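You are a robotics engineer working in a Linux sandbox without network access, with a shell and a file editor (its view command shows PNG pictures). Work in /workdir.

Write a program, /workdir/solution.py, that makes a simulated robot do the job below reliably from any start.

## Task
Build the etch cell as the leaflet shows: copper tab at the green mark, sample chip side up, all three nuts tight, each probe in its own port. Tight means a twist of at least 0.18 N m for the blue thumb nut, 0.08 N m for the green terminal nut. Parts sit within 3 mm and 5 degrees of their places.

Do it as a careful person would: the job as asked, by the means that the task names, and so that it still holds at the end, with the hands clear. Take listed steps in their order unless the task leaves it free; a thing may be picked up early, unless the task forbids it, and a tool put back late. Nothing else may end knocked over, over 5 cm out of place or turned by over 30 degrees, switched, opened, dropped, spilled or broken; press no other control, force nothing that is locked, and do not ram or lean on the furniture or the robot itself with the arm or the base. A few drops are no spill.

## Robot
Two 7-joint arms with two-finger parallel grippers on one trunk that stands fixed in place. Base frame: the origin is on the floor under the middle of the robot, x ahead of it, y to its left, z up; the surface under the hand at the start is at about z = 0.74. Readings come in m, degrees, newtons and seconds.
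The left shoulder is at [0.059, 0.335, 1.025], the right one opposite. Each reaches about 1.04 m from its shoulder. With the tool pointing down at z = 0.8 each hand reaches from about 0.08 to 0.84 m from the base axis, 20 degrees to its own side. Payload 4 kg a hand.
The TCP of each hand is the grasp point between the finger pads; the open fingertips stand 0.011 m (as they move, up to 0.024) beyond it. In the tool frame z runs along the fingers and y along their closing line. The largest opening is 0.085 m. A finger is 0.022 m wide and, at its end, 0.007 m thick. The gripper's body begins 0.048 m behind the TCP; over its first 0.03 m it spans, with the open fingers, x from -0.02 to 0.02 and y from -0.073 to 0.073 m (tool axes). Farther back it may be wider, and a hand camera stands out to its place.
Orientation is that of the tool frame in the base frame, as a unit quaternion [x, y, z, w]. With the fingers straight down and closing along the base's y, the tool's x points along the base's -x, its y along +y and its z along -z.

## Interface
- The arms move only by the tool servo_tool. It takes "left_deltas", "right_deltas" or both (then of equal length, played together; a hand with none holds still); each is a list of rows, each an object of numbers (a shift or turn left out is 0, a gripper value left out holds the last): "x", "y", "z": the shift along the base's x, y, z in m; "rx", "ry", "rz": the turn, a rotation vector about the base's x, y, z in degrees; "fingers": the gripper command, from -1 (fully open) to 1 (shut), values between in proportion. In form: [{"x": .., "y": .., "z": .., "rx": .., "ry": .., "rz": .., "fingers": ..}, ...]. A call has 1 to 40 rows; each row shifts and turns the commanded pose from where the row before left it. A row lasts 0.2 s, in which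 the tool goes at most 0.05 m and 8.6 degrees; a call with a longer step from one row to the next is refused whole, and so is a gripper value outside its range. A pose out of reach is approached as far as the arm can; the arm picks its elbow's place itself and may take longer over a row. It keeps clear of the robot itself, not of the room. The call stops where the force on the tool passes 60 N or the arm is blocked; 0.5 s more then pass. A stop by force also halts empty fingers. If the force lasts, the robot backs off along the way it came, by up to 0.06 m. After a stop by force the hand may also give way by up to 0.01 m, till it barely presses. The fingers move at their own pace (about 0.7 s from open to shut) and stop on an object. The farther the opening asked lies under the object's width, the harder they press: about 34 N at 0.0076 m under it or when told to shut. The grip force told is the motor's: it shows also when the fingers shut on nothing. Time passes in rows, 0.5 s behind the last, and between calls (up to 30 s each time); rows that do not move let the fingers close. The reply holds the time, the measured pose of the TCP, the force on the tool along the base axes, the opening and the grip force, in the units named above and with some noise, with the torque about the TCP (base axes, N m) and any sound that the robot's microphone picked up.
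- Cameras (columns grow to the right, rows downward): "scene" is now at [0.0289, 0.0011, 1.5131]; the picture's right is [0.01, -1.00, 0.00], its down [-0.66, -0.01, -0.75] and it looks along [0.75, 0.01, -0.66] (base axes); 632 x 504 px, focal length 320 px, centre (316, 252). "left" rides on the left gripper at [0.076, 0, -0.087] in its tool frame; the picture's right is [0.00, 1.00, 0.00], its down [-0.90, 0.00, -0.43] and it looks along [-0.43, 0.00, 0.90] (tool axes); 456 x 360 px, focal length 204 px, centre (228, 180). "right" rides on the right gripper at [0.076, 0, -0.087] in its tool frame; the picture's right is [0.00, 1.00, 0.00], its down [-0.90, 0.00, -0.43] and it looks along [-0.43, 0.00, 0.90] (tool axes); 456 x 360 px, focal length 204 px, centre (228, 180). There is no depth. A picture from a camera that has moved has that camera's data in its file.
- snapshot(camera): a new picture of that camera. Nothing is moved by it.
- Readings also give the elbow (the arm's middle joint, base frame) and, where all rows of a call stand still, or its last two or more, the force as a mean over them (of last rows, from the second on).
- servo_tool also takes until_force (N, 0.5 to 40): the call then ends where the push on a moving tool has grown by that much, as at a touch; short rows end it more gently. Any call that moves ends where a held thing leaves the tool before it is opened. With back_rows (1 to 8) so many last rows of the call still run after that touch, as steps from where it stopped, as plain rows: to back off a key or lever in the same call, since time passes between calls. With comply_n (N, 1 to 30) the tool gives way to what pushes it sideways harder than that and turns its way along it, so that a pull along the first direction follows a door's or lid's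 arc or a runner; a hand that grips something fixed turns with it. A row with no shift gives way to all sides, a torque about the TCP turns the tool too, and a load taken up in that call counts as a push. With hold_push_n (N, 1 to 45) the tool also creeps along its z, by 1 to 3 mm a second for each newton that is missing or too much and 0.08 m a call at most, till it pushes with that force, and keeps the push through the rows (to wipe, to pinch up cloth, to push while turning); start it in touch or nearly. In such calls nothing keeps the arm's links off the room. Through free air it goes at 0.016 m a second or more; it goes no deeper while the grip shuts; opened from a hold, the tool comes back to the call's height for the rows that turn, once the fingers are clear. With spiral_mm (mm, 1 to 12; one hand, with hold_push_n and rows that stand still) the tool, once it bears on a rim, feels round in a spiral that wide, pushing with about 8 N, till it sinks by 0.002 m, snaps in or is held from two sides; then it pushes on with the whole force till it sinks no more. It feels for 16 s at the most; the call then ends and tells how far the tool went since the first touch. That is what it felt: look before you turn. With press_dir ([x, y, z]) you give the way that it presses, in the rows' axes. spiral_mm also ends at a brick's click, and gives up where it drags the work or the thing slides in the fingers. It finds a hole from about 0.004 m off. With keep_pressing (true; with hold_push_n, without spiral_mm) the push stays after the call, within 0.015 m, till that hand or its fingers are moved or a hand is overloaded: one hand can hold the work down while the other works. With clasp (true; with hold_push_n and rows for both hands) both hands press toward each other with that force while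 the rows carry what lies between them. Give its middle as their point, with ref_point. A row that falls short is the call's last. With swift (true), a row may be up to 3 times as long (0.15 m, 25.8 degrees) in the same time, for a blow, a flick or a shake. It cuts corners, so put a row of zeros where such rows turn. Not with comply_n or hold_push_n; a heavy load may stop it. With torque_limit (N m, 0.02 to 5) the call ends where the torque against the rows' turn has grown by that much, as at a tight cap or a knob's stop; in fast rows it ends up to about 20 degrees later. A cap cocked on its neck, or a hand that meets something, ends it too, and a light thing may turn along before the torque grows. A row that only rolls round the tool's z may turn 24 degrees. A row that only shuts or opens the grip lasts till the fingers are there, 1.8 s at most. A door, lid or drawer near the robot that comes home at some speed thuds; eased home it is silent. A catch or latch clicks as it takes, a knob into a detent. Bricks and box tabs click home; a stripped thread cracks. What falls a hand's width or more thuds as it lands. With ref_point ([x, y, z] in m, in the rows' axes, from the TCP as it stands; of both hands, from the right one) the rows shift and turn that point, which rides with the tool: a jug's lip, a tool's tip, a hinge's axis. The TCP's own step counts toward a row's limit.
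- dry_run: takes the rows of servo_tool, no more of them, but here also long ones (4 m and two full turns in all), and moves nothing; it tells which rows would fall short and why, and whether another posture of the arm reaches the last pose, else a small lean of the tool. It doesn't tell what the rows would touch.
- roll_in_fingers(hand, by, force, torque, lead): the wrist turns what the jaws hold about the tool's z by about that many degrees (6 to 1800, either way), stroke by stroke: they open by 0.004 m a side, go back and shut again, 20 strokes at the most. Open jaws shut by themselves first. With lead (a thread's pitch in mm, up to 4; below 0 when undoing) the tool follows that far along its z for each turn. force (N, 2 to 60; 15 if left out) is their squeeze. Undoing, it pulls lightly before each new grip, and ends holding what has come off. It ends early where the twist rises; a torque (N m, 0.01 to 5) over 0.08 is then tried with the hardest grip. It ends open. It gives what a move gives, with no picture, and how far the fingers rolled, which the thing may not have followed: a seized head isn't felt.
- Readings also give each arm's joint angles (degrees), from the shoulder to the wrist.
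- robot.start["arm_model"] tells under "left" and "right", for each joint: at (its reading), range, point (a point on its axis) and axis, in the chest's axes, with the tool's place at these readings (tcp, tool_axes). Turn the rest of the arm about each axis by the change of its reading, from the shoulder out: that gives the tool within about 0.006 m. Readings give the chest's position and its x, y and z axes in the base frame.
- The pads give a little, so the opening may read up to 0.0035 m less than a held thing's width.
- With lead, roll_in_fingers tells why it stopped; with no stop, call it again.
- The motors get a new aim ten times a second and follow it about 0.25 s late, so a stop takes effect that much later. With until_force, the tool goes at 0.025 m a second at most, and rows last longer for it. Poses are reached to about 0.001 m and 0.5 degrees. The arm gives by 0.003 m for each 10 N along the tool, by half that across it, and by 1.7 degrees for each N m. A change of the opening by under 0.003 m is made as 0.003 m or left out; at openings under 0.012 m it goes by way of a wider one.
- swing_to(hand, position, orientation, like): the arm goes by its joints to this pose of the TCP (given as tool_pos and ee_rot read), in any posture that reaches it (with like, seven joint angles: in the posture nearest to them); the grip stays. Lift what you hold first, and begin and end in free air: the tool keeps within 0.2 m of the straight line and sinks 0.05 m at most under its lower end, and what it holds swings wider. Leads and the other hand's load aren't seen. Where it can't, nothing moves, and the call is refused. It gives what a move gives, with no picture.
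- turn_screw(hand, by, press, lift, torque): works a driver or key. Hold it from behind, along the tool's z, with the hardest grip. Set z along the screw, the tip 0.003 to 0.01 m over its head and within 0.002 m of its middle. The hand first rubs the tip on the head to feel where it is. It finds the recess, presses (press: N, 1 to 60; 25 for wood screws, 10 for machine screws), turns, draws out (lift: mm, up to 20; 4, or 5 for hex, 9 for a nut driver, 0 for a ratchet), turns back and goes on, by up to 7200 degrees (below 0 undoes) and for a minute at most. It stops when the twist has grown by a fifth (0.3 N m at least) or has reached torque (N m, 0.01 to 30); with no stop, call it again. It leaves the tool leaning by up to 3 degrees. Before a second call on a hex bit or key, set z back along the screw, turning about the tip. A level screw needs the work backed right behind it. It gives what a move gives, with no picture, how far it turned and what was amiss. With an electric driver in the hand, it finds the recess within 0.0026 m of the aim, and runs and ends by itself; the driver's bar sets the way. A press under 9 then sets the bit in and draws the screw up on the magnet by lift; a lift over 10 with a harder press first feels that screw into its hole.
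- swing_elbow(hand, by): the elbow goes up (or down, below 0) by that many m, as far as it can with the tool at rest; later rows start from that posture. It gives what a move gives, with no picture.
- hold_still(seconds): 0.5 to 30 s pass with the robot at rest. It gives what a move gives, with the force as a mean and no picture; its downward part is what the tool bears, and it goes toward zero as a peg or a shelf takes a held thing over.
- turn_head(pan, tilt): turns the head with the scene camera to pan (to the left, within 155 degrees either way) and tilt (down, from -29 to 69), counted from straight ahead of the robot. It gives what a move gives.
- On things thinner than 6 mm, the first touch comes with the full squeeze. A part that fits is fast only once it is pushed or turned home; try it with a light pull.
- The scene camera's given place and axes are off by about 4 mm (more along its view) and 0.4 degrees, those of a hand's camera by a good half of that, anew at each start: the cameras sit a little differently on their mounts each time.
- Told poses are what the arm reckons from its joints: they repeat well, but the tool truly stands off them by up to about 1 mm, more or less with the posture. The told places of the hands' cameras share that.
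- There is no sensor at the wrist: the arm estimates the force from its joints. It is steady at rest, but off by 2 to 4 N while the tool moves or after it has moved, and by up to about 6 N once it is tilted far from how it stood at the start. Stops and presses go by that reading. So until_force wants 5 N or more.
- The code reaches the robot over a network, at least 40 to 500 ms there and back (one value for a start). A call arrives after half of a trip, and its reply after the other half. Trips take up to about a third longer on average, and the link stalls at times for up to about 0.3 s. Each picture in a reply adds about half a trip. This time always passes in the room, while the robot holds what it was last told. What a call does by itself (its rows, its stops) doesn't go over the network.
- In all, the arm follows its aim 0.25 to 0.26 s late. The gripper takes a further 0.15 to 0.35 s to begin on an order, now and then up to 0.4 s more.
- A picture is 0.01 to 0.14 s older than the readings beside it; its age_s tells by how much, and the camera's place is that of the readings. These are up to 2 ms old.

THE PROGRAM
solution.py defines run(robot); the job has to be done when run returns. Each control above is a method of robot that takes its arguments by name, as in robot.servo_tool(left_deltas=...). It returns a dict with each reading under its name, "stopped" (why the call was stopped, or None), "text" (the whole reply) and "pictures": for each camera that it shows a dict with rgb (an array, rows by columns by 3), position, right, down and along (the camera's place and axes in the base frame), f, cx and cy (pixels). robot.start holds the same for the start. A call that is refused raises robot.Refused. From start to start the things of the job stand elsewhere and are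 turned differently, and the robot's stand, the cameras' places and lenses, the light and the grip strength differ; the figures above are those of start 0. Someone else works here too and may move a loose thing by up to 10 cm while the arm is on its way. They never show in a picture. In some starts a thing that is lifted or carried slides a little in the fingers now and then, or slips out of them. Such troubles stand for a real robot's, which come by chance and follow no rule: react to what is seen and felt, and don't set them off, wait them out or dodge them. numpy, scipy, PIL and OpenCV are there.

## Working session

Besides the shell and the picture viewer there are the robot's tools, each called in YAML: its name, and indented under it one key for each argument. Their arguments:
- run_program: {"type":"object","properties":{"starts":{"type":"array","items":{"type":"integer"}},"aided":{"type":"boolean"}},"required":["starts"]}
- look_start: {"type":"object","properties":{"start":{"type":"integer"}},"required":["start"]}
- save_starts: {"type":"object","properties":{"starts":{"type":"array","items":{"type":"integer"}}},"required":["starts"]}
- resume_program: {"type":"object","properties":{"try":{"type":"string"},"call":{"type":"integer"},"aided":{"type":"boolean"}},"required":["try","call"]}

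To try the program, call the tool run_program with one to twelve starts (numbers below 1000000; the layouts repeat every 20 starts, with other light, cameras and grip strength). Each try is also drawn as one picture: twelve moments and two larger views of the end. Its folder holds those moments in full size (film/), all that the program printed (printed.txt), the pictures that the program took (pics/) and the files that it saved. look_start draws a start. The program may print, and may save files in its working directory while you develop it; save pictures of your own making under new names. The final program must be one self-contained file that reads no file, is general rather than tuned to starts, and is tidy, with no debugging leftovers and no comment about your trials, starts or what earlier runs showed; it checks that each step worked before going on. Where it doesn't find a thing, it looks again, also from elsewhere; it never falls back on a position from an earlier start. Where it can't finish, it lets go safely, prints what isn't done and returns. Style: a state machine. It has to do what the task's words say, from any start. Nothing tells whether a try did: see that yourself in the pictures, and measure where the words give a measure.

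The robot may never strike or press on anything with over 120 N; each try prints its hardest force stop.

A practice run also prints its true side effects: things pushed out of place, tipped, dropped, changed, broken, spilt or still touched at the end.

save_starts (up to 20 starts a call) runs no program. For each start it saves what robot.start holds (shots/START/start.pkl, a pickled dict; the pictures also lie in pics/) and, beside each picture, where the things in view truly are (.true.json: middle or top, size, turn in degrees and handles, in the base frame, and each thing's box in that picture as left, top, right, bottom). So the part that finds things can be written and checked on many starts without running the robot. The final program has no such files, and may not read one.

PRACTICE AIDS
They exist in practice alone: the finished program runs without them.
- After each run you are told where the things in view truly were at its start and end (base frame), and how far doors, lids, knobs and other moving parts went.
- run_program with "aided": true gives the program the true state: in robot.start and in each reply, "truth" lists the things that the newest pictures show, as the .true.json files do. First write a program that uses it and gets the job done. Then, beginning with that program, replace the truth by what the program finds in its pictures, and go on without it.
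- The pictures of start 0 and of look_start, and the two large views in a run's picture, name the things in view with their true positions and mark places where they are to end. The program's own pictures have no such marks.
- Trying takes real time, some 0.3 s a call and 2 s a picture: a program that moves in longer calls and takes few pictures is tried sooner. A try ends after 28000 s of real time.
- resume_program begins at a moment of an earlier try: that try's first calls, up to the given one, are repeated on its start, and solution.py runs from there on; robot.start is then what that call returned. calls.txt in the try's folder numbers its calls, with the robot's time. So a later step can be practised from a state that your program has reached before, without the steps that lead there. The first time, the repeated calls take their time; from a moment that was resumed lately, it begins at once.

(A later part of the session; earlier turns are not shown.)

```bash
cd /workdir; cat src/f_job.py | head -520
```

```text
# ---------------------------------------------------------------------------------------------
# The job
# ---------------------------------------------------------------------------------------------

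class State(Enum):
    SURVEY = auto()
    NEXT_STEP = auto()
    LOCATE = auto()
    SEARCH = auto()
    CHOOSE = auto()
    PICK = auto()
    SET_DOWN = auto()
    ALIGN = auto()
    INSERT = auto()
    TIGHTEN = auto()
    CHECK = auto()
    INSPECT = auto()
    RECOVER = auto()
    FINISH = auto()
    DONE = auto()


SURVEY_PLACES = ((540, 40), (640, 190), (540, 330), (640, 450))     # for the left hand; mirrored for the right
SURVEY_ROLLS = (90, 170, 240, 40)       # each new sweep looks from another side
MOST_TROUBLES = 10                      # in one step


class Job:
    def __init__(self, robot):
        self.link = Link(robot)
        self.hands = [Hand(self.link, name) for name in ("left", "right")]
        self.hand = self.hands[0]
        self.world = World()
        self.state = State.SURVEY
        self.done = {}          # the part that each finished step has put in place
        self.step = STEPS[0]
        self.thing = None       # the part of the current step
        self.views = []         # the current hand's newest pictures of it
        self.plan = None
        self.to_seat = False    # whether the plan takes the part to its seat, not just to a better place
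        self.held = None        # the part's pose in the tool's frame
        self.outdated = True    # whether the whole table has to be looked at anew
        self.troubles, self.detours = Counter(), Counter()      # for each step
        self.misses = self.sweeps = 0

    def run(self):
        while self.state is not State.DONE:
            self.state = self.advance()

    def advance(self):
        try:
            return getattr(self, self.state.name.lower())()
        except Trouble as trouble:
            self.troubles[self.step] += 1
            print(f"{self.step.kind.name}: {trouble}")
            return State.RECOVER if self.troubles[self.step] < MOST_TROUBLES else State.FINISH

    # Helpers for moving and looking

    def use(self, hand):
        """Makes this the working hand, with the other one out of its way."""
        if hand is not self.hand:
            self.rise()
            self.views = []
        self.hand = hand
        for other in self.hands:
            if other is not hand:
                other.park()

    def clear_height(self):
        """The height of the TCP at which the hand, with what it holds, passes over everything."""
        if self.held is None:
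            return self.world.top() + 45
        return self.world.top(but=self.thing) + 15 + max(30, carry(self.held, self.thing.kind.hull())[:, 2].max())

    def rise(self):
        if self.hand.pose[2, 3] < self.clear_height() - 3:
            self.hand.move(at_height(self.hand.pose, self.clear_height()))

    def look_from(self, pose):
        self.hand.travel(pose, self.clear_height(), step=45.0 if self.held is None else 28.0)
        return self.hand.look()

    def look_at(self, point, distance):
        """Two pictures of the point, from the sides where least stands in the way. Each new try varies them."""
        distance, others = max(distance, self.clear_height() - point[2]), self.world.screens(but=self.thing)
        change = 20 * ((self.troubles[self.step] + self.detours[self.step] + 1) % 3 - 1)
        poses = [self.hand.facing(point, distance, roll + change) for roll in (165, 85, 235, 45)]
        poses.sort(key=lambda pose: hidden_share((pose @ CAMERA_IN_TOOL)[:3, 3], point, others) // 0.2)
        self.rise()
        self.hand.set_fingers(WIDEST)
        self.views = [self.look_from(pose) for pose in poses[:2]]

    def sweep(self, hand):
        """Pictures of the hand's half of the table."""
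        self.use(hand)
        hand.set_fingers(WIDEST)
        roll = SURVEY_ROLLS[self.sweeps % len(SURVEY_ROLLS)]
        return [self.look_from(hand.upright(np.array((x, hand.side * y, 950.0)), roll)) for x, y in SURVEY_PLACES]

    def calibrate_hand(self):
        hand, base = self.hand, self.world.base.pose
        fit = calibrate([self.look_from(hand.upright(base[:3, 3] + 160 * UP, roll)) for roll in (30, 100, 170, 240)], base)
        if fit.quality < 0.7:
            hand.mount[:] = 0
            raise Trouble(f"the {hand.name} camera could not be calibrated")
        hand.height_error, hand.calibrated = fit.pose[2, 3] - TABLE_Z, True
        self.world.move_base(at_height(fit.pose, TABLE_Z))

    def sight_cell(self, view):
        if not self.world.sight_cell(view, self.carried(view)):
            self.outdated = True
            raise Trouble("the base is not where it was")

    # Helpers for the held part

    def carried(self, view):
        """What the hand held in this view."""
        return [] if self.held is None else [Thing(self.thing.kind, view.tool @ self.held)]

    def sight_before_pick(self, view):
        """Makes sure that the part is still there, if this view can tell."""
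        thing, kind, others = self.thing, self.thing.kind, self.world.screens(but=self.thing)
        if isinstance(kind, Slab):
            fit = fit_edges(kind, thing.pose, [view], (3, 3, 0, 0, 0, 2))
        elif hidden_share(view.eye, middle_of(kind, thing.pose), others) > 0.2:
            return
        elif tilt_of(thing.pose) < 50:
            fit = fit_round(kind, thing.pose, [view], (3, 3, 0, 0, 0, 0), others)
        else:
            fit = fit_patch(kind, thing.pose, [view], (2, 2, 2, 0, 0, 0))
        if not believed(kind, fit, expected=True) or apart(fit.pose, thing.pose) > 4:
            raise Trouble("it is no longer where it was seen")
        thing.pose = self.plan.start = at_height(between(fit.pose, thing.pose, 0.5), thing.pose[2, 3])

    def check_hold(self):
        if not self.hand.holds(self.thing.kind.width):
            raise Trouble("it is no longer in the fingers")

    def sight_held(self, view, doubt=0.6):
        """The held part's pose by a picture. doubt tells how far along the pads it may sit from where it is taken to."""
        self.check_hold()
        kind, before = self.thing.kind, view.tool @ self.held
        plumb = np.degrees(np.arctan2(-view.tool[2, 0], -view.tool[2, 2]))      # a part slides downward between the pads
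        pads = view.tool @ frame((fingertip(kind.width) - grip_band(kind)[1]) * UP, (0, plumb, 0))
        slab = isinstance(kind, Slab)
        fit = fit_edges(kind, before, [view], (4, 0.4, 3, 0.5, 4, 0.4) if slab else (doubt, 0.2, 0, 0, 0, 0), axes=pads)
        moved = not slab and norm((fit.pose - before)[:3, 3]) > doubt + 0.8
        if moved or not believed(kind, fit):
            # One picture hardly tells a round part's depth, so that is only left free once it seems to have slid.
            sigma = (4, 0.4, 4, 0.5, 6, 0.4) if slab else (doubt, 0.2, 4, 0, 4, 0)
            slid = best_of(fit_edges(kind, shifted(before, z * pads[:3, 2]), [view], sigma, axes=pads) for z in (0, 4, -4, 8))
            fit = slid if slid.quality >= fit.quality + (0 if moved else 0.1) else fit
        if believed(kind, fit, expected=True):
            return fit.pose
        if kind in PROBES:      # it shows little of itself, and its port can be felt for
            return before
        raise Trouble("it does not sit in the fingers as it should")

    def measure_held(self, view, doubt=0.6):
        self.held = inv(view.tool) @ self.sight_held(view, doubt)

    def caught(self):
        """Whether the held part has caught on something, and been pushed up in the fingers."""
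        view, hull = self.hand.look(), self.thing.kind.hull()
        return (carry(self.sight_held(view), hull) - carry(view.tool @ self.held, hull))[:, 2].max() > 2.2

    def release(self):
        if self.held is not None:
            self.thing.pose, self.held = self.hand.pose @ self.held, None
        self.hand.set_fingers(self.thing.kind.width + 2 * FINGER_GAP)
        self.hand.feel(raised(self.hand.pose, 12), 4)

    def over_seat(self, height):
        """The tool's pose that has the held part at this height over its seat."""
        goal = self.world.seat(self.step, like=self.plan.goal)
        if self.step.thread:
            tool = goal @ self.plan.grip
            return shifted(tool, goal[:3, 3] + height * UP - (tool @ self.held)[:3, 3])
        return raised(goal, height) @ inv(self.held)

    def height_over_seat(self):
        return (self.hand.pose @ self.held - self.world.seat(self.step))[2, 3]

    def missed(self, again=True):
        """Backs off the guide, to try again or to put the part back and take it anew."""
        self.misses += 1
        self.hand.feel(at_height(self.hand.pose, self.over_seat(self.step.entry + 10)[2, 3]), 3, force=25)
        if self.misses > 3 or not again:
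            raise Trouble("it does not go in")
        return State.ALIGN

    def seated(self, step, thing, views):
        """Whether the pictures show the part in this step's seat; if so, the step is done."""
        if not self.world.sight_seated(step, thing, views):
            return False
        self.done[step] = thing
        return True

    # Helpers for planning

    def seat_target(self):
        step = self.step
        seat = raised(self.world.seat(step, like=self.thing.pose), step.drop)
        return Target(spun(seat) if isinstance(step.kind, Round) else [seat], step.entry - step.drop, step.lowest_tips,
                      along_axis=step.thread is not None)

    def spot_targets(self):
        """Ways to set the part down in front of the base, the most useful first."""
        kind = self.thing.kind
        spot = free_spot(self.world.base.pose, self.world.things(but=self.thing), 110 if isinstance(kind, Slab) else 60)
        upright = level((*spot, TABLE_Z), yaw_of(self.world.base.pose))
        if isinstance(kind, Slab):      # a slanting grip, whose fingertips stand out under the slab, has to let go early
            return [Target([upright @ level(gap * UP, turn + side * off) for turn in kind.turns for side in (-1, 1)],
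                           lowest_tips=TIP_GAP - gap) for gap in (0, 4) for off in (0, 45, 90)]
        lying = centred_at(kind, np.array((*spot, TABLE_Z + kind.width / 2)), 90)
        return [Target(spun(upright))] * (kind not in PROBES) + [Target([
            turned(lying, way * UP, middle_of(kind, lying)) @ level((0, 0, 0), over)
            for way in (60, 90, 120, 240, 270, 300) for over in (0, 180)])]

    def plan_move(self):
        """The best way to the part's seat or, failing that, to a better place to take it from."""
        thing, world = self.thing, self.world
        direct = [self.seat_target()] if tilt_of(thing.pose) < 8 or thing.kind in (*PROBES, COPPER) else []
        hands = sorted(self.hands, key=lambda hand: hand is not self.hand)
        for gap, target, hand in product((FINGER_GAP, CRAMPED_GAP), direct + self.spot_targets(), hands):
            for plan in islice(plan_moves(thing, target, [hand], world.things(but=thing), gap), 12):
                take, leave = plan.start @ plan.grip, plan.goal @ plan.grip
                if hand.can_follow([take, raised(take, LIFT), raised(leave, target.entry + 15), leave]):
                    return plan, target in direct
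        raise Trouble("no way was found to take it")

    def count_detour(self):
        self.detours[self.step] += 1
        if self.detours[self.step] > 8:
            raise Trouble("it does not get any nearer to its seat")

    # States

    def survey(self):
        """Finds the things of the job, and calibrates both cameras on the base."""
        world, views = self.world, []
        if self.thing is None:
            for hand in self.hands:
                hand.park()
        for hand in self.hands:
            views += self.sweep(hand)
            found = world.find_base(views)
            if found and not hand.calibrated:
                self.calibrate_hand()
        self.sweeps += 1
        if not found:
            raise Trouble("the base was not seen")
        for hand in self.hands:
            if not hand.calibrated:
                self.use(hand)
                self.calibrate_hand()
        world.find_all(views)
        self.outdated = False
        return State.NEXT_STEP

    def next_step(self):
        step = next((step for step in STEPS if step not in self.done), None)
        if step is None:
            return State.INSPECT
        self.step, seat = step, self.world.seat(step)
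        loose = [thing for thing in self.world.parts if thing.kind is step.kind and not thing.seated]
        self.thing = min(loose, key=lambda thing: np.inf if thing.pose is None else apart(thing.pose, seat))
        return State.LOCATE

    def locate(self):
        """Looks at the part from two sides, close by."""
        thing, world = self.thing, self.world
        if thing.pose is None:
            return State.SEARCH
        point, seat = middle_of(thing.kind, thing.pose), world.seat(self.step)
        self.use(min(self.hands, key=lambda hand: (max(norm((point - hand.shoulder)[:2]), 690), norm(seat[:3, 3] - hand.shoulder))))
        self.look_at(point, 125 if isinstance(thing.kind, Slab) else 100)
        if apart(thing.pose, seat) < 8:
            self.sight_cell(self.views[-1])
            if not self.step.thread and self.seated(self.step, thing, self.views):
                return State.NEXT_STEP
        fit = world.fit(thing, thing.pose, self.views)
        if not believed(thing.kind, fit):
            return State.SEARCH
        thing.pose = fit.pose
        if self.step.thread and apart(thing.pose, world.seat(self.step)) < 3 and tilt_of(thing.pose) < 8:
            return State.TIGHTEN
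        return State.CHOOSE

    def search(self):
        """Looks for the part in the newest pictures, then all over the table."""
        print(f"{self.step.kind.name}: looking for it")
        self.count_detour()
        if self.views and self.world.find(self.thing, self.views):
            return State.LOCATE
        views = []
        self.sweeps += 1
        for hand in sorted(self.hands, key=lambda hand: hand is not self.hand):
            views += self.sweep(hand)
            if self.world.find(self.thing, views):
                return State.LOCATE
        raise Trouble("it is nowhere to be seen")

    def choose(self):
        self.plan, self.to_seat = self.plan_move()
        self.thing.pose = self.plan.start
        self.use(self.plan.hand)
        return State.PICK

    def pick(self):
        hand, thing, kind, grip = self.hand, self.thing, self.thing.kind, self.plan.grip
        hand.set_fingers(kind.width + 2 * self.plan.gap)
        self.sight_before_pick(self.look_from(raised(thing.pose @ grip, 32)))
        goal = thing.pose @ grip
        if not (hand.feel(raised(goal, 5), 4) and hand.feel(goal, 1.5)) and hand.pose[2, 3] > goal[2, 3] + 1.5:
            raise Trouble("the fingers met something on the way down")
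        hand.set_fingers(0)
        if not hand.holds(kind.width):
            raise Trouble("the fingers did not get hold of it")
        # The fingers centre the part and turn it square to their pads.
        off = inv(goal) @ hand.pose
        self.held = inv(grip @ frame((off[0, 3], 0, off[2, 3]), (0, turn_between(np.eye(4), off)[1], 0)))
        hand.move(raised(hand.pose, LIFT), step=14)
        self.measure_held(hand.look(), doubt=1.5)
        self.misses = 0
        return State.ALIGN if self.to_seat else State.SET_DOWN

    def set_down(self):
        self.measure_held(self.look_from(raised(self.plan.goal, 25) @ inv(self.held)))
        if not self.lower(self.plan.goal):
            raise Trouble("something is in the way where it was to be set down")
        self.release()
        self.count_detour()
        return State.LOCATE

    def lower(self, place):
        """Lowers the held part to a place; returns whether it all but got there."""
        goal = place @ inv(self.held)
        if self.hand.feel(raised(goal, 5), 3):
            self.hand.feel(goal, 1)
        elif self.thing.kind in PROBES and tilt_of(place) < 8:
            self.hand.spiral()
        return self.hand.pose[2, 3] < goal[2, 3] + 6

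    def align(self):
        """Brings the part just over its guide, measuring both in the same pictures."""
        hand, step = self.hand, self.step
        goal = self.over_seat(step.entry + 8)
        view = self.look_from(at_height(goal, max(goal[2, 3], self.clear_height())))
        self.measure_held(view)
        self.sight_cell(view)
        self.world.sight_host(step, view, self.carried(view))
        for height in (6, 4.5, 3, 2):
            if not hand.feel(self.over_seat(step.entry + height), 4):
                return self.missed()
            view = hand.look()
            self.check_hold()
            self.world.sight_cell(view, self.carried(view), doubt=0.5)      # from this near, its ends may not show
            self.world.sight_host(step, view, self.carried(view))
            points = carry(self.held, step.kind.hull())
            errors = carry(view.tool, points) - carry(self.over_seat(step.entry + height), points)
            if norm(errors[:, :2], axis=1).max() < step.play:
                break
        return State.INSERT

    def insert(self):
        """Feeds the part onto its guide, looks whether it has caught on it, and lowers it to its seat."""
        hand, step = self.hand, self.step
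        end = step.thread.length if step.thread else step.drop
        first = max(step.entry - 7, end)
        hand.feel(self.over_seat(first), 1.2)
        if step.kind in PROBES and self.height_over_seat() > first + 2:
            hand.spiral()
            if self.height_over_seat() > 2:
                return self.missed()
            self.release()
            return State.CHECK
        if self.caught():
            return self.missed(again=isinstance(step.kind, Slab))
        if self.height_over_seat() > first + 2:
            return self.missed()
        if first < end + 4 or hand.feel(self.over_seat(end + 3), 3, force=9):
            hand.feel(self.over_seat(end - 2 * bool(step.thread)), 1)
        if self.height_over_seat() > end + 2:
            return self.missed()
        if step.thread:
            return State.TIGHTEN
        self.release()
        return State.CHECK

    def tighten(self):
        """Screws the nut down till the twist is reached, and again till it turns no further."""
        hand, thing, thread = self.hand, self.thing, self.step.thread
        if self.held is None:
            self.reach_round_nut()
        thing.pose, self.held = hand.pose @ self.held, None
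        lowest = raised(hand.pose, (self.world.seat(self.step) - thing.pose)[2, 3])
        back, forth = (self.roll_room(lowest, way) for way in (1, -1))
        cramped = back + forth < 360
        start = turned(hand.pose, cramped * back * UP, lowest[:3, 3])
        turned_by, free, tight = 0.0, cramped, False
        while turned_by < 360 * (thread.length / thread.pitch + 2.5):
            here = at_height(start, max(start[2, 3] - thread.pitch * turned_by / 360, lowest[2, 3]))
            # Beside the cell's body the hand has room for short strokes only.
            if free and hand.stroke(here, back + forth, thing.kind.width, thread):
                turned_by += back + forth
                continue
            hand.set_fingers(thing.kind.width + 2 * FINGER_GAP)
            hand.move(here)
            was_tight, (rolled, tight) = tight, hand.screw(back + forth if cramped else 720, thread)
            turned_by += max(rolled, 20)
            if was_tight and tight and rolled < 60:     # the pads may ride over a corner of the knob before they bite
                self.release()
                return State.CHECK
            free = cramped and not tight
        raise Trouble("it does not get tight")

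    def roll_room(self, tool, way):
        """How far the hand, with the nut in its seat, can roll one way (1 is counterclockwise); 180 if all round."""
        things, width = self.world.things(but=self.thing), self.thing.kind.width
        return next((angle - 1 for angle in range(1, 181)
                     if hand_room(things, turned(tool, way * angle * UP, tool[:3, 3]), width) < 1.5), 180)

    def reach_round_nut(self):
        """Brings the open fingers round a nut that is already on its stud."""
        thing = self.thing
        thing.pose = at_height(self.world.seat(self.step), thing.pose[2, 3])
        plans = plan_moves(thing, self.seat_target(), self.hands, self.world.things(but=thing))
        self.plan = next(plans, None)
        if self.plan is None:
            raise Trouble("no way was found to take it")
        self.use(self.plan.hand)
        self.hand.set_fingers(thing.kind.width + 2 * FINGER_GAP)
        goal = at_height(self.plan.goal, thing.pose[2, 3]) @ self.plan.grip
        self.sight_cell(self.look_from(at_height(goal, self.clear_height())))
        if not self.hand.feel(at_height(self.world.seat(self.step, like=self.plan.goal), thing.pose[2, 3]) @ self.plan.grip, 3):
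            raise Trouble("the fingers met something on the way down")
        self.held = inv(self.plan.grip)

    def check(self):
        """Looks whether the part is in its seat."""
        self.look_at(middle_of(self.step.kind, self.world.seat(self.step)), 100)
        self.world.sight_cell(self.views[-1])
        self.world.sight_host(self.step, self.views[-1], [])
        if not self.seated(self.step, self.thing, self.views):
            raise Trouble("it is not seen in its seat")
        return State.NEXT_STEP

    def inspect(self):
        """Looks over the finished cell; a lid or a probe that is no longer in its seat is put there again."""
        self.look_at(self.world.seat(STEPS[-1])[:3, 3] + 50 * UP, 100)
        self.sight_cell(self.views[-1])
        for step, thing in list(self.done.items()):
            if step.kind in (LID, *PROBES) and not self.seated(step, thing, self.views):
                thing.seated = False
                del self.done[step]
                raise Trouble(f"the {step.kind.name} is no longer in its seat")
        return State.FINISH

    def empty_hand(self):
        """Puts back what the hand holds where it was taken from, and gets the hand clear."""
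        hand = self.hand
        if self.held is not None and hand.holds(self.thing.kind.width):
            hand.travel(raised(self.plan.start @ inv(self.held), LIFT), self.clear_height(), step=28.0)
            self.lower(self.plan.start)
        elif self.held is not None:
            self.thing.pose, self.held = at_height(hand.pose @ self.held, TABLE_Z + TRAY_FLOOR), None
        if self.thing is not None and hand.pose[2, 3] < self.clear_height() - 3 or self.held is not None:
            self.release()
        self.rise()

    def recover(self):
        """Starts the step afresh; after repeated trouble, with a new look at the whole table."""
        self.empty_hand()
        return State.SURVEY if self.outdated or self.troubles[self.step] % 3 == 0 else State.NEXT_STEP

    def finish(self):
        """Leaves the hands empty and clear, and tells what isn't done."""
        for action in (self.empty_hand, *(hand.park for hand in self.hands)):
            try:
                action()
            except Trouble as trouble:
                print(f"While getting clear: {trouble}")
        missing = [step.kind.name for step in STEPS if step not in self.done]
        print(f"Not done: {', '.join(missing)}." if missing else "The etch cell is built.")
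        return State.DONE


def run(robot):
    Job(robot).run()
```

```bash
cd /workdir; cat src/a_model.py
```

```text
"""Builds the etch cell that the leaflet shows, with two arms and their hand cameras.

Lengths are in millimetres and angles in degrees; poses are 4 x 4 matrices in the base frame.
A part's own frame lies in the middle of its underside, with x along its length and z up.
"""
from collections import Counter
from dataclasses import dataclass, replace
from enum import Enum, auto
from functools import lru_cache
from itertools import islice, product

import cv2
import numpy as np
from numpy.linalg import inv, norm
from scipy.spatial.transform import Rotation


# ---------------------------------------------------------------------------------------------
# Poses
# ---------------------------------------------------------------------------------------------

UP = np.array([0.0, 0.0, 1.0])


def frame(shift=(0, 0, 0), turn=(0, 0, 0)):
    """The pose with this origin and rotation vector."""
    pose = np.eye(4)
    pose[:3, :3] = cv2.Rodrigues(np.radians(np.asarray(turn, float)))[0]
    pose[:3, 3] = shift
    return pose


def level(position, yaw=0.0):
    return frame(position, (0, 0, yaw))


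def shifted(pose, by):
    return frame(by) @ pose


def raised(pose, by):
    return shifted(pose, by * UP)


def at_height(pose, z):
    return raised(pose, z - pose[2, 3])


def turned(pose, turn, about):
    """The pose turned by a rotation vector of the base frame about a point."""
    return frame(about, turn) @ shifted(pose, -np.asarray(about, float))


def carry(pose, points):
    return np.asarray(points, float) @ pose[:3, :3].T + pose[:3, 3]


def turn_between(start, end):
    return Rotation.from_matrix(end[:3, :3] @ start[:3, :3].T).as_rotvec(degrees=True)


def between(start, end, share):
    """The pose that lies this share of the way from start to end."""
    return shifted(turned(start, share * turn_between(start, end), start[:3, 3]), share * (end - start)[:3, 3])


def turn_onto(start, end):
    """The smallest rotation vector that takes one direction into another."""
    axis = np.cross(start, end)
    if norm(axis) < 1e-9:
        return np.array([0.0 if np.dot(start, end) > 0 else 180.0, 0.0, 0.0])
    return axis / norm(axis) * np.degrees(np.arctan2(norm(axis), np.dot(start, end)))


def bearing(vector):
    return np.degrees(np.arctan2(vector[1], vector[0]))


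def heading(angle):
    return np.array([np.cos(np.radians(angle)), np.sin(np.radians(angle)), 0.0])


def yaw_of(pose):
    return bearing(pose[:3, 0])


def tilt_of(pose):
    return np.degrees(np.arccos(np.clip(pose[2, 2], -1, 1)))


def apart(first, second):
    """The distance of two poses in the table's plane."""
    return norm(first[:2, 3] - second[:2, 3])


def circle(radius, z, count=24):
    angles = np.linspace(0, 2 * np.pi, count, endpoint=False)
    return np.c_[radius * np.cos(angles), radius * np.sin(angles), np.full(count, z)]


# ---------------------------------------------------------------------------------------------
# The kit
# ---------------------------------------------------------------------------------------------

@dataclass(frozen=True)
class Colour:
    """A range of hue (degrees), saturation and value, with soft borders."""
    hue: tuple = (0, 360)
    saturation: tuple = (-1, 2)
    value: tuple = (-1, 2)

    def match(self, hsv):
        def within(x, limits, soft):
            return np.clip(0.5 + np.minimum(x - limits[0], limits[1] - x) / soft, 0, 1)

        match = within(hsv[..., 1], self.saturation, 0.06) * within(hsv[..., 2], self.value, 0.08)
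        half = (self.hue[1] - self.hue[0]) / 2
        if half < 180:
            off = (hsv[..., 0] - self.hue[0] - half + 180) % 360 - 180
            grey = within(hsv[..., 1], (-1, 0.1), 0.06) * (self.saturation[0] < 0)     # greys suit any hue
            match = match * np.maximum(within(off, (-half, half), 6), grey)
        return match

    def paled(self, share):
        """The range widened to take in the colour under glare."""
        return replace(self, saturation=(share * self.saturation[0], self.saturation[1]))


@dataclass(frozen=True)
class Box:
    length: float
    width: float
    bottom: float
    top: float
    x: float = 0.0
    y: float = 0.0

    def corners(self):
        return np.array([(self.x + i * self.length / 2, self.y + j * self.width / 2, z)
                         for z in (self.bottom, self.top) for i, j in ((-1, -1), (1, -1), (1, 1), (-1, 1))])

    def outline(self, footed=True):
        return Outline([tuple(c[:2]) for c in self.corners()[[0, 1, 2, 3, 0]]], self.top, self.top - self.bottom, footed)


@dataclass(frozen=True, eq=False)
class Outline:
    """The edge of a top face, with the face to its left and a wall of some depth under it."""
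    path: list
    z: float
    depth: float
    footed: bool = True     # whether the wall's foot stands out against the background


@dataclass(frozen=True, eq=False)
class Slab:
    """A part made of boxes, known by the edges of its top faces. The fingers take it by boxes[0]."""
    name: str
    colour: Colour
    boxes: tuple
    outlines: tuple
    holes: tuple = ()           # x, radius, z and depth of each
    turns: tuple = (0, 180)     # the yaws at which it looks the same

    @property
    def width(self):
        return self.boxes[0].width

    @property
    def height(self):
        return max(box.top for box in self.boxes)

    @lru_cache(maxsize=None)
    def hull(self):
        return np.vstack([box.corners() for box in self.boxes])


@dataclass(frozen=True, eq=False)
class Round:
    """A turned part: a stack of drums. The fingers take it where it is widest."""
    name: str
    colour: Colour
    drums: tuple                # the diameter, bottom and top of each, from below
    bore: float = 0.0           # the diameter of what shows in the middle of its faces

    @property
    def width(self):
        return max(drum[0] for drum in self.drums)

    @property
    def height(self):
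        return self.drums[-1][2]

    @property
    def low(self):
        return min(bottom for diameter, bottom, _ in self.drums if diameter == self.width)

    @property
    def high(self):
        return max(top for diameter, _, top in self.drums if diameter == self.width)

    @property
    def middle(self):
        return (self.low + self.high) / 2

    @property
    def boxes(self):
        return tuple(Box(diameter, diameter, bottom, top) for diameter, bottom, top in self.drums)

    @lru_cache(maxsize=None)
    def hull(self):
        return np.vstack([circle(diameter / 2, z) for diameter, *ends in self.drums for z in ends])

    def drums_toward(self, z):
        """The drums in the order in which they cover each other for an eye at this height."""
        return sorted(self.drums, key=lambda drum: -max(drum[1] - z, z - drum[2]))


def middle_of(kind, pose):
    return carry(pose, (kind.middle if isinstance(kind, Round) else kind.height / 2) * UP)


def underside(kind, pose):
    return carry(pose, kind.hull())[:, 2].min()


TABLE_Z = 740.0
STUD_X, STUD_TOP = 86.0, 78.0               # in the base's frame
TERMINAL_Y, TERMINAL_TOP = -58.0, 19.0      # in the copper plate's frame
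TRAY_FLOOR, RAIL_TOP = 8.0, 16.0
TIP_GAP = 0.7                               # between the fingertips and what a part lies on


def plate(name, colour, width, thickness, window):
    box = Box(196, width, 0, thickness)
    holes = tuple((x, r, thickness, thickness) for x, r in ((-STUD_X, 4.7), (STUD_X, 4.7), (0, window)))
    return Slab(name, colour, (box,), (box.outline(),), holes)


def tray(name, fittings):
    rims = [Box(4, 300, 0, 11, x=s * 118) for s in (-1, 1)] + [Box(240, 4, 0, 11, y=s * 148) for s in (-1, 1)]
    return Slab(name, Colour((155, 192), (0.15, 0.7), (0.2, 2)), (Box(240, 300, 0, TRAY_FLOOR), *rims, *fittings),
                (Box(240, 300, 0, 11).outline(),))


def probe(name, colour):
    return Round(name, colour, ((5, 0, 44), (14, 44, 68), (3.5, 68, 75)))


BASE = Slab("base", Colour((185, 240), (-1, 0.45), (0.15, 0.68)),
            (Box(230, 150, 0, 20), Box(8, 8, 20, STUD_TOP, x=-STUD_X), Box(8, 8, 20, STUD_TOP, x=STUD_X)),
            (Box(230, 150, 0, 20).outline(),))
COPPER = Slab("copper plate", Colour((5, 40), (0.36, 2), (0.2, 2)),
              (Box(196, 36, 0, 5), Box(24, 48, 0, 5, y=-42), Box(6, 6, 5, TERMINAL_TOP, y=TERMINAL_Y)),
              (Outline([(-98, -18), (-12, -18), (-12, -66), (12, -66), (12, -18), (98, -18), (98, 18), (-98, 18),
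                        (-98, -18)], 5, 5),),
              ((-STUD_X, 4.7, 5, 5), (STUD_X, 4.7, 5, 5)), turns=(0,))
BEIGE = plate("beige sample plate", Colour((30, 62), (0.16, 0.5), (0.4, 2)), 48, 10, 15.7)
SEAL = plate("black seal plate", Colour(saturation=(-1, 0.33), value=(-1, 0.40)), 44, 5, 10)
BODY = Slab("white cell body", Colour(saturation=(-1, 0.15), value=(0.55, 2)),
            (Box(100, 52, 12, 55), Box(196, 52, 0, 12)),
            (Box(100, 52, 12, 55).outline(footed=False),
             Outline([(-44.5, -20), (-44.5, 20), (44.5, 20), (44.5, -20), (-44.5, -20)], 55, 43, footed=False),
             Outline([(50, -26), (98, -26), (98, 26), (50, 26)], 12, 12),
             Outline([(-50, 26), (-98, 26), (-98, -26), (-50, -26)], 12, 12)),
            ((-STUD_X, 4.6, 12, 12), (STUD_X, 4.6, 12, 12)))
PORTS_X = (-34.5, -11.5, 11.5, 34.5)
LID = Slab("grey lid", Colour((170, 290), (-1, 0.24), (0.4, 0.95)),
           (Box(100, 52, 6, 16), Box(87, 39, 0, 6)), (Box(100, 52, 6, 16).outline(),),
           tuple((x, 3.4, 16, 16) for x in PORTS_X))
RACK = Box(170, 26, TRAY_FLOOR, 54, y=122)
RACK_X = (-66, -22, 22, 66)
PLATE_TRAY = tray("plate tray", [Box(8, 230, TRAY_FLOOR, RAIL_TOP, x=s * 54, y=25) for s in (-1, 1)])
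CELL_TRAY = tray("cell tray", [RACK])
# The leaflet leans back behind the trays; this is the space that the hands leave to it, in the cell tray's frame.
LEAFLET = Slab("leaflet", Colour(), tuple(Box(440, 200, 0, z + 15, x=-288, y=286 + 0.56 * z) for z in range(0, 270, 15)), ())

GREEN = Colour((100, 153), (0.3, 2), (0.12, 2))
BLUE = Colour((207, 236), (0.36, 2), (0.2, 2))
CHIP = Round("purple chip sample", Colour((240, 300), (0.16, 2), (0.12, 2)), ((28, 0, 1), (29.8, 1, 9)), 11)
FILLED_WINDOW = Round("chip in its window", CHIP.colour, ((31.4, 0, 10),))
RING = Round("orange ring", Colour((5, 35), (0.36, 2), (0.25, 2)), ((22, 0, 5),), 9.5)
THUMB_NUT = Round("blue thumb nut", BLUE, ((17, 0, 5), (26.5, 5, 16)), 8)
TERMINAL_NUT = Round("green terminal nut", GREEN, ((14, 0, 5), (21.5, 5, 16)), 6)
NUTS = (THUMB_NUT, TERMINAL_NUT)
RED_PROBE = probe("red probe", Colour((340, 372), (0.4, 2), (0.2, 2)))
BLUE_PROBE = probe("blue probe", BLUE)
BLACK_PROBE = probe("black probe", Colour(saturation=(-1, 0.35), value=(-1, 0.42)))
YELLOW_PROBE = probe("yellow probe", Colour((40, 66), (0.48, 2), (0.3, 2)))
PROBES = (RED_PROBE, BLUE_PROBE, BLACK_PROBE, YELLOW_PROBE)     # from left to right, seen from the green mark


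@dataclass(eq=False)
class Thing:
    kind: object
    pose: np.ndarray = None     # None while its place isn't known
    seated: bool = False


@dataclass(frozen=True)
class Thread:
    pitch: float
    length: float               # how far the nut has to be screwed down
    twist: float                # N m to tighten it to, with a margin over what counts as tight


@dataclass(frozen=True, eq=False)
class Step:
    """One line of the leaflet: a kind of part and its seat in the frame of the part that guides it."""
    kind: object
    host: Slab
    seat: tuple
    entry: float                # how high over its seat the part first meets its guide
    play: float                 # how well it has to be lined up with it
    thread: Thread = None
    drop: float = 0.0           # how high over its seat the fingers have to let go
    lowest_tips: float = TIP_GAP    # how far they have to stay over its underside


def on_studs(kind, x, z, play=1.1, thread=None):
    return Step(kind, BASE, (x, 0, z), STUD_TOP - z, play, thread)


STEPS = (
    on_studs(COPPER, 0, 21),
    on_studs(BEIGE, 0, 26),
    Step(CHIP, BEIGE, (0, 0, 0), 10, 0.5, drop=7, lowest_tips=3.8),
    on_studs(SEAL, 0, 36),
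    on_studs(BODY, 0, 41),
    *(on_studs(RING, x, 53) for x in (-STUD_X, STUD_X)),
    *(on_studs(THUMB_NUT, x, 58, 0.7, Thread(1.25, 7.5, 0.3)) for x in (-STUD_X, STUD_X)),
    Step(TERMINAL_NUT, COPPER, (0, TERMINAL_Y, 5), TERMINAL_TOP - 5, 0.7, Thread(1.0, 6, 0.16)),
    Step(LID, BODY, (0, 0, 49), 6, 0.6, lowest_tips=7.5),
    *(Step(kind, LID, (x, 0, -28), 44, 0.5) for kind, x in zip(PROBES[::-1], PORTS_X[::-1])),
)


# ---------------------------------------------------------------------------------------------
# The hand
# ---------------------------------------------------------------------------------------------

WIDEST = 85.0
PAD_HALF = 11.0
DOWN = frame(turn=(0, 180, 0))
CAMERA_IN_TOOL = frame((76, 0, -87), (0, -25.5, 0)) @ level((0, 0, 0), 90)


def tool_pose(position, yaw, tilt=0.0):
    """Fingers down, turned about the vertical, then tilted about the closing line (camera side up)."""
    return level(position, yaw) @ DOWN @ frame(turn=(0, tilt, 0))


def fingertip(opening):
    """How far the fingertips stand beyond the TCP; their links swing on an arc."""
    return np.sqrt(57.5 ** 2 - (opening / 2 - 5.5) ** 2) - 33.6


def finger_solids(opening):
    """Convex pieces of the fingers and their links, as (half width, profile in y and z)."""
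    y, z = opening / 2, fingertip(opening)
    return [(PAD_HALF, [(y, z), (y + 7, z), (y + 8, z - 38), (y, z - 38)]),
            (8.0, [(y + 7, z - 4), (y + 12, z - 14), (y + 15, z - 40), (y + 7, z - 40)]),
            (19.5, [(y + 1, z - 42), (y + 9, z - 38), (y + 16, z - 46), (24, -85), (5, -78)]),
            (14.0, [(y + 12, z - 42), (y + 32, z - 48), (72, -85), (30, -100), (y + 12, z - 55)])]


def gripper_hulls(opening):
    """The corner points of each convex piece of the gripper that its camera can see."""
    hulls = [np.array([(x, side * y, z) for x in (-half, half) for y, z in profile])
             for half, profile in finger_solids(opening) for side in (-1, 1)]
    return hulls + [np.array(list(product((-20, 18), (-30, 30), (-52, -80))), float)]


@lru_cache(maxsize=None)
def hand_points(opening):
    """Points on the outside of the fingers, the palm, the camera and the wrist, and a margin for each."""
    pieces = []
    for spacing, (half, profile) in zip((3.5, 8, 6, 8), finger_solids(opening)):
        xs = np.linspace(-half, half, int(2 * half / spacing) + 2)
        edge = np.vstack([np.linspace(start, end, int(norm(np.subtract(end, start)) / (1.6 * spacing)) + 2)[:-1]
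                          for start, end in zip(profile, profile[1:] + profile[:1])])
        pieces.append([(x, side * y, z) for y, z in edge for x in xs for side in (-1, 1)])
    pieces += [list(product(np.linspace(-20, 20, 7), np.linspace(-30, 30, 9), (-48,))),
               list(product(np.linspace(45, 85, 5), np.linspace(-45, 45, 7), (-150,))),
               carry(CAMERA_IN_TOOL, list(product((-17, 0, 17), (-17, 0, 17), (-30, -15, 0)))),
               *(circle(radius, z, 20) for radius, z in ((36, -75), (40, -100), (47, -140), (47, -200), (50, -300)))]
    margins = [0, 0, 1, 1, 2] + [8] * (len(pieces) - 5)
    return np.vstack(pieces), np.repeat(margins, [len(piece) for piece in pieces]).astype(float)
```

```bash
cd /workdir; cat src/d_plan.py src/e_world.py
```

```text
# ---------------------------------------------------------------------------------------------
# Choosing a grasp
# ---------------------------------------------------------------------------------------------

FINGER_GAP = 5.0        # on each side of a part, with the fingers open round it
CRAMPED_GAP = 3.0       # where there is no room for more
LIFT = 55.0


def room_among(things, points, padding):
    """The smallest gap between the points and the things, each taken as a column that stands on the table."""
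    if np.any(points[:, 2] - padding < TABLE_Z + 0.5):
        return 0.0
    room = 20.0
    for thing in things:
        hull = carry(thing.pose, thing.kind.hull())
        near = np.all((points > (*hull.min(axis=0)[:2] - 30, 0)) & (points < hull.max(axis=0) + 30), axis=1)
        if not near.any():
            continue
        if isinstance(thing.kind, Round):
            middle = hull.mean(axis=0)
            gaps = norm((points[near] - middle)[:, :2], axis=1) - norm((hull - middle)[:, :2], axis=1).max()
            columns = [(gaps, points[near, 2] - hull[:, 2].max())]
        else:
            x, y, z = carry(inv(thing.pose), points[near]).T
            columns = [(np.hypot((abs(x - box.x) - box.length / 2).clip(0), (abs(y - box.y) - box.width / 2).clip(0)),
                        z - box.top) for box in thing.kind.boxes]
        for gaps, heights in columns:
            room = np.min((gaps - padding[near])[heights - padding[near] < 0.5], initial=room)
    return room


def hand_room(things, tool, width, gap=FINGER_GAP):
    """The room that the hand has there, with the fingers shut on this width or open round it."""
    return min(room_among(things, carry(tool, points), padding) for points, padding in map(hand_points, (width, width + 2 * gap)))


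@dataclass
class Plan:
    hand: Hand
    grip: np.ndarray    # the tool's pose in the part's frame
    start: np.ndarray   # the part's pose as it is taken
    goal: np.ndarray    # and as it is let go
    gap: float          # between each open finger and the part


@dataclass(eq=False)
class Target:
    """Where a part may be put."""
    poses: list
    entry: float = 0.0
    lowest_tips: float = TIP_GAP    # over the part's lowest point
    along_axis: bool = False        # whether the tool has to be in line with the part


def stances(hand, poses, grip, lift):
    """Those of the part's poses at which the arm can hold it by this grip, each with a cost, the best first."""
    result = []
    for pose in poses:
        tool = pose @ grip
        if tool[2, 2] > -0.33:
            continue
        lean, roll = hand.attitude(tool)
        reach = norm(hand.arm(raised(tool, lift)))
        outward = -tool[:3, 2] @ heading(bearing(hand.arm(tool)))
        if 300 < reach < REACH and 20 < roll < 270 and outward < 0.5:
            result.append((norm(lean) / 10 + (abs(roll - 110) / 70) ** 2 + max(reach - 695, 0) / 10 + 4 * max(outward, 0), pose))
    return sorted(result, key=lambda stance: stance[0])


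def grip_band(kind):
    """The middle and the half height of the band of the part's side that the fingers may take."""
    low, high = (kind.low, kind.high) if isinstance(kind, Round) else (kind.boxes[0].bottom, kind.boxes[0].top)
    half = min(high - low, 20) / 2
    return high - half, half


def grips(kind, target):
    """Grips that have the edge of the fingertips at the middle of the band, each with a cost."""
    middle, _ = grip_band(kind)
    if isinstance(kind, Round):
        sites, pitches = [(0, 0)], (0,) if target.along_axis else range(-180, 180, 5)
    else:
        sites = product((-27, 27) if kind is COPPER else (-24, -12, 0, 12, 24), (0, 180))
        pitches = np.arange(-25, 25.1, 2.5)
    for (x, yaw), pitch in product(sites, pitches):
        yield abs(x) / 10, tool_pose((x, 0, middle), yaw, pitch) @ frame((0, 0, -fingertip(kind.width)))


def deepest(kind, pose, grip, lowest_tips):
    """How much deeper the grip can be before the fingertips come too near to what the part rests on."""
    tool = pose @ grip
    tips = carry(tool, [(x, 0, fingertip(kind.width)) for x in (-PAD_HALF, PAD_HALF)])
    return (tips[:, 2].min() - underside(kind, pose) - lowest_tips) / -tool[2, 2]


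def overlap(kind, grip):
    """Over what height the pads bear on the part's side."""
    middle, half = grip_band(kind)
    tips = carry(grip, (0, 0, fingertip(kind.width)))
    xs = (0,) if isinstance(kind, Round) else tips[0] + np.linspace(-9, 9, 7)
    x, _, z = carry(inv(grip), [(x, 0, middle + z) for x in xs for z in np.linspace(-half, half, 81)]).T
    return 2 * half * np.mean((abs(x) < PAD_HALF - 1.5) & (z < fingertip(kind.width)))


def roomiest(options, grip, kind, things, gap=FINGER_GAP):
    """The cheapest of the stances in which the hand has room, with its cost."""
    best = (np.inf, None)
    for cost, pose in options:
        if cost >= best[0]:
            break
        room = hand_room(things, pose @ grip, kind.width, gap)
        if isinstance(kind, Slab):
            points, padding = hand_points(kind.width + 2 * gap)
            room = min(room, 2 * room_among([Thing(kind, pose)], carry(pose @ grip, points), padding))
        if room > 0.5:
            best = min(best, (cost + 0.6 * max(8 - room, 0) + 8 * max(1.8 - room, 0), pose), key=lambda stance: stance[0])
    return best


def plan_moves(thing, target, hands, obstacles, gap=FINGER_GAP):
    """Ways for one hand to take the thing to the target, the best first."""
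    kind = thing.kind
    starts = [thing.pose] if isinstance(kind, Slab) else spun(thing.pose)
    shifts = (0,) if isinstance(kind, Slab) or target.along_axis else (0, -3, 3, -5, 5, -7, 7)
    options = []
    for hand, (grip_cost, shallow) in product(hands, list(grips(kind, target))):
        picks = stances(hand, starts, shallow, LIFT)
        places = picks and stances(hand, target.poses, shallow, target.entry + 15)
        for shift in shifts if places else ():
            grip = shallow @ frame((shift, 0, 0))
            depth = min(grip_band(kind)[1], deepest(kind, picks[0][1], grip, TIP_GAP),
                        deepest(kind, places[0][1], grip, target.lowest_tips))
            for less in (0, 2, 4):
                deep = grip @ frame((0, 0, depth - less))
                bearing_height = overlap(kind, deep)
                if bearing_height > 1.9:
                    cost = grip_cost + abs(shift) / 3 + less / 2 + 20 / bearing_height
                    options.append((cost + picks[0][0] + places[0][0], cost, hand, deep, picks, places))
    found = []
    for bound, cost, hand, grip, picks, places in sorted(options, key=lambda option: option[0]):
        while found and found[0][0] <= bound:
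            yield found.pop(0)[1]
        pick_cost, start = roomiest(picks, grip, kind, obstacles, gap)
        place_cost, goal = roomiest(places if start is not None else (), grip, kind, obstacles)
        if goal is not None:
            found.append((cost + pick_cost + place_cost, Plan(hand, grip, start, goal, gap)))
            found.sort(key=lambda entry: entry[0])
    yield from (plan for _, plan in found)


def spun(pose):
    """The poses in which a round part looks the same."""
    return [pose @ level((0, 0, 0), yaw) for yaw in range(0, 360, 15)]


def free_spot(base, obstacles, radius):
    """A place on the bare table in front of the base, for both hands."""
    def merit(spot):
        ring = np.vstack([circle(r, TABLE_Z + 1) for r in np.arange(0, radius + 1, 15)]) + (*spot, 0)
        return 20 * room_among(obstacles, ring, np.zeros(len(ring))) - norm(spot - base[:2, 3]) - abs(spot[1]) / 2

    return max((np.array(spot, float) for spot in product(range(330, 500, 20), range(-180, 181, 30))), key=merit)


# ---------------------------------------------------------------------------------------------
# What is where
# ---------------------------------------------------------------------------------------------

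# The quality from which a fit is believed. Standing probes show only their heads, and the black one little contrast.
GOOD_SLAB, GOOD_ROUND, GOOD_PROBE, GOOD_BLACK_PROBE = 0.72, 0.8, 0.65, 0.35


def believed(kind, fit, expected=False):
    """Whether the fit is good enough; less will do where the part was expected."""
    good = GOOD_ROUND if isinstance(kind, Round) else GOOD_SLAB
    if kind in PROBES and tilt_of(fit.pose) < 45:
        good = GOOD_BLACK_PROBE if kind is BLACK_PROBE else GOOD_PROBE
    return fit.quality > good * (0.75 if expected else 1) and underside(kind, fit.pose) > TABLE_Z - 6


def inside(point, thing):
    """Whether the point lies well within the thing's outline, and well under its top."""
    x, y, z = carry(inv(thing.pose), point)
    return any(min(box.length / 2 - abs(x - box.x), box.width / 2 - abs(y - box.y), box.top - z) > 7 for box in thing.kind.boxes)


class World:
    def __init__(self):
        self.base, self.plate_tray, self.cell_tray = Thing(BASE), Thing(PLATE_TRAY), Thing(CELL_TRAY)
        self.parts = [Thing(step.kind) for step in STEPS]

    def things(self, but=None):
        """All things whose places are known."""
        things = [self.base, self.plate_tray, self.cell_tray, Thing(LEAFLET, self.cell_tray.pose), *self.parts]
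        return [thing for thing in things if thing.pose is not None and thing is not but]

    def screens(self, but=None):
        """The things that can hide others."""
        return [thing for thing in self.things(but) if thing.kind is not LEAFLET]

    def top(self, but=None):
        return max((carry(thing.pose, thing.kind.hull())[:, 2].max() for thing in self.screens(but)), default=TABLE_Z)

    def host(self, step):
        return next(thing for thing in (self.base, *self.parts) if thing.kind is step.host)

    def seat(self, step, like=None):
        """Where the step's part belongs; of the ways round that it may lie, the one nearest to a given pose."""
        seat = self.host(step).pose @ frame(step.seat)
        if like is None:
            return seat
        if isinstance(step.kind, Round):
            return level(seat[:3, 3], yaw_of(like))
        return max((seat @ level((0, 0, 0), turn) for turn in step.kind.turns), key=lambda pose: pose[:3, 0] @ like[:3, 0])

    def move_base(self, pose):
        for thing in self.parts:
            if thing.seated:
                thing.pose = pose @ inv(self.base.pose) @ thing.pose
        self.base.pose = pose

    # Searching pictures

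    def find_base(self, views):
        """Finds the base anywhere, and tells its ends apart by the green mark."""
        fits = [fit_edges(BASE, pose, views, (10, 10, 3, 0, 0, 5)) for pose in slab_candidates(BASE, views, TABLE_Z)]
        mark = np.array(list(product(np.linspace(-15, 15, 7), (-72, -70), (20,))))
        for fit in sorted(fits, key=lambda f: -f.quality):
            for pose in (fit.pose, fit.pose @ level((0, 0, 0), 180)):
                green = np.concatenate([GREEN.match(view.colours(carry(pose, mark))) for view in views])
                if fit.quality > 0.55 and green.sum() > max(5, 0.3 * len(green)):
                    self.move_base(pose)
                    return True
        return False

    def find_trays(self, views):
        """Finds the trays on either side of the base; their fittings stand at the far end."""
        for pose in reversed(slab_candidates(CELL_TRAY, views, TABLE_Z)):
            tray = self.plate_tray if pose[1, 3] > self.base.pose[1, 3] else self.cell_tray
            fit = fit_edges(tray.kind, pose if pose[0, 1] > 0 else pose @ level((0, 0, 0), 180), views, (10, 10, 0, 0, 0, 5))
            if fit.quality > 0.5:
                tray.pose = fit.pose

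    def find_all(self, views):
        """Finds the trays and the loose parts. A probe that wasn't seen is first sought in a free slot of the rack."""
        self.find_trays(views)
        loose = [thing for thing in self.parts if not thing.seated]
        for thing in loose:
            thing.pose = None
        for thing in sorted(loose, key=lambda thing: (isinstance(thing.kind, Round), thing.kind is not BODY)):
            (self.find_in_rack if thing.kind in PROBES else self.find)(thing, views)
        for thing in loose:
            if thing.kind in PROBES and thing.pose is None:
                thing.pose = next((slot for slot in self.slots() if not self.taken(thing.kind, slot)), None)

    def slots(self):
        if self.cell_tray.pose is None:
            return []
        return [self.cell_tray.pose @ frame((x, RACK.y, RACK.top - 44)) for x in RACK_X]

    def find(self, thing, views):
        """Looks for a loose part anywhere in the pictures; returns whether it was found."""
        kind, thing.pose = thing.kind, None
        if isinstance(kind, Slab):
            fits = [self.fit(thing, guess, views) for guess in slab_candidates(kind, views, TABLE_Z + 12)]
            return self.accept(thing, sorted(fits, key=lambda fit: -fit.quality))
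        if kind in PROBES and self.find_in_rack(thing, views):
            return True
        guesses = (centred_at(kind, point) for z in (755, 790) for point in round_candidates(kind, views, z))
        return self.accept(thing, (self.fit(thing, guess, views) for guess in guesses if not self.taken(kind, guess)))

    def find_in_rack(self, thing, views):
        fits = [self.fit_in_slot(thing, slot, views) for slot in self.slots()]
        return self.accept(thing, sorted(fits, key=lambda fit: -fit.quality))

    def accept(self, thing, fits):
        """Gives the thing the pose of the first fit that can be believed; returns whether there was one."""
        thing.pose = next((fit.pose for fit in fits if believed(thing.kind, fit) and in_workspace(fit.pose[:3, 3])
                           and not self.taken(thing.kind, fit.pose)), None)
        return thing.pose is not None

    def taken(self, kind, pose):
        """Whether a part at this pose would be inside something, or where another part of its sort is."""
        point = middle_of(kind, pose)
        return any(inside(point, thing) for thing in self.things() if isinstance(thing.kind, Slab)) or any(
            isinstance(other.kind, type(kind)) and norm(middle_of(other.kind, other.pose) - point) < 11
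            for other in self.parts if other.pose is not None)

    def fit(self, thing, guess, views):
        """Fits a loose part that is within a centimetre of the guess."""
        kind, others = thing.kind, self.screens(but=thing)
        if isinstance(kind, Slab):
            others = [other for other in others if other.kind is BODY]
            flat = fit_edges(kind, level(guess[:3, 3], yaw_of(guess)), views, (10, 10, 8, 0, 0, 5), others=others)
            fit = best_of(fit_edges(kind, pose, views, (10, 10, 8, 4, 4, 5), others=others) for pose in (guess, flat.pose))
            fit = fit if fit.quality > flat.quality + 0.02 or tilt_of(fit.pose) < 5 else flat
            return Fit(self.rested(kind, fit.pose), fit.quality)
        point = middle_of(kind, guess)
        for slot in self.slots() if kind in PROBES else ():
            if norm((slot[:3, 3] - point)[:2]) < 40 and believed(kind, fit := self.fit_in_slot(thing, slot, views)):
                return fit
        views = nearest_views(views, point, others)
        fit = fit_any_way_up(kind, point, views, others) if views else Fit(guess, 0.0)
        return Fit(self.rested(kind, fit.pose), fit.quality)

    def fit_in_slot(self, thing, slot, views):
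        kind, others = thing.kind, [other for other in self.screens() if other.kind not in PROBES]
        views = nearest_views(views, middle_of(kind, slot), others)
        return confirmed(kind, fit_round(kind, slot, views, (3, 3, 0, 0, 0, 0), others), views)

    @staticmethod
    def rested(kind, pose):
        """The pose, set level on the table, a tray's floor or its rails if it is all but there."""
        axis = pose[:3, 2]
        for way, slack in ((UP, 1.5), (-UP, 8), (heading(bearing(axis)), 12)):
            turn = turn_onto(axis, way)
            if norm(turn) < slack:
                pose = turned(pose, turn, middle_of(kind, pose))
                gap = min((TABLE_Z + floor - underside(kind, pose) for floor in (0, TRAY_FLOOR, RAIL_TOP)), key=abs)
                return raised(pose, gap) if abs(gap) < 3 else pose
        return pose

    # Following the cell

    def sight_cell(self, view, carried=(), doubt=3.0):
        """Measures the base anew, with what is on it; returns whether it was seen. doubt tells how far it may be off."""
        guess, others = at_height(self.base.pose, TABLE_Z), [*self.screens(but=self.base), *carried]
        fit = best_of(fit_edges(BASE, guess, [view], (doubt, doubt, 0.3, 0, 0, doubt / 3), spans, others)
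                      for spans in (NARROW, WIDE)[:1 + (doubt > 1)])
        if believed(BASE, fit):
            self.move_base(fit.pose)
        return believed(BASE, fit)

    def sight_host(self, step, view, carried):
        """Measures where the part that guides this step lies within its play."""
        host = self.host(step)
        if host is not self.base:
            fit = fit_edges(host.kind, host.pose, [view], (0.4, 0.4, 0, 0, 0, 0.3), NARROW,
                            [*self.screens(but=host), *carried])
            if believed(host.kind, fit):
                host.pose = fit.pose

    def sight_seated(self, step, thing, views):
        """Whether the part is seen in the step's seat. If so, it takes on the seat's axes, whichever way round it lies."""
        kind, seat, others = thing.kind, self.seat(step), self.screens(but=thing)
        if isinstance(kind, Slab):
            fit = fit_edges(kind, seat, views, (1, 1, 3, 1, 2, 1), others=[t for t in others if t.kind in PROBES])
        else:
            fit = fit_edges(FILLED_WINDOW if kind is CHIP else kind, seat, views, (1, 1, 3, 3, 3, 0), (4, *NARROW), others)
        if not believed(kind, fit, expected=True) or norm((fit.pose - seat)[:3, 3]) > 3 or tilt_of(fit.pose) > 5:
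            return False
        thing.pose, thing.seated = at_height(level(fit.pose[:3, 3], yaw_of(fit.pose)), seat[2, 3]), True
        return True
```

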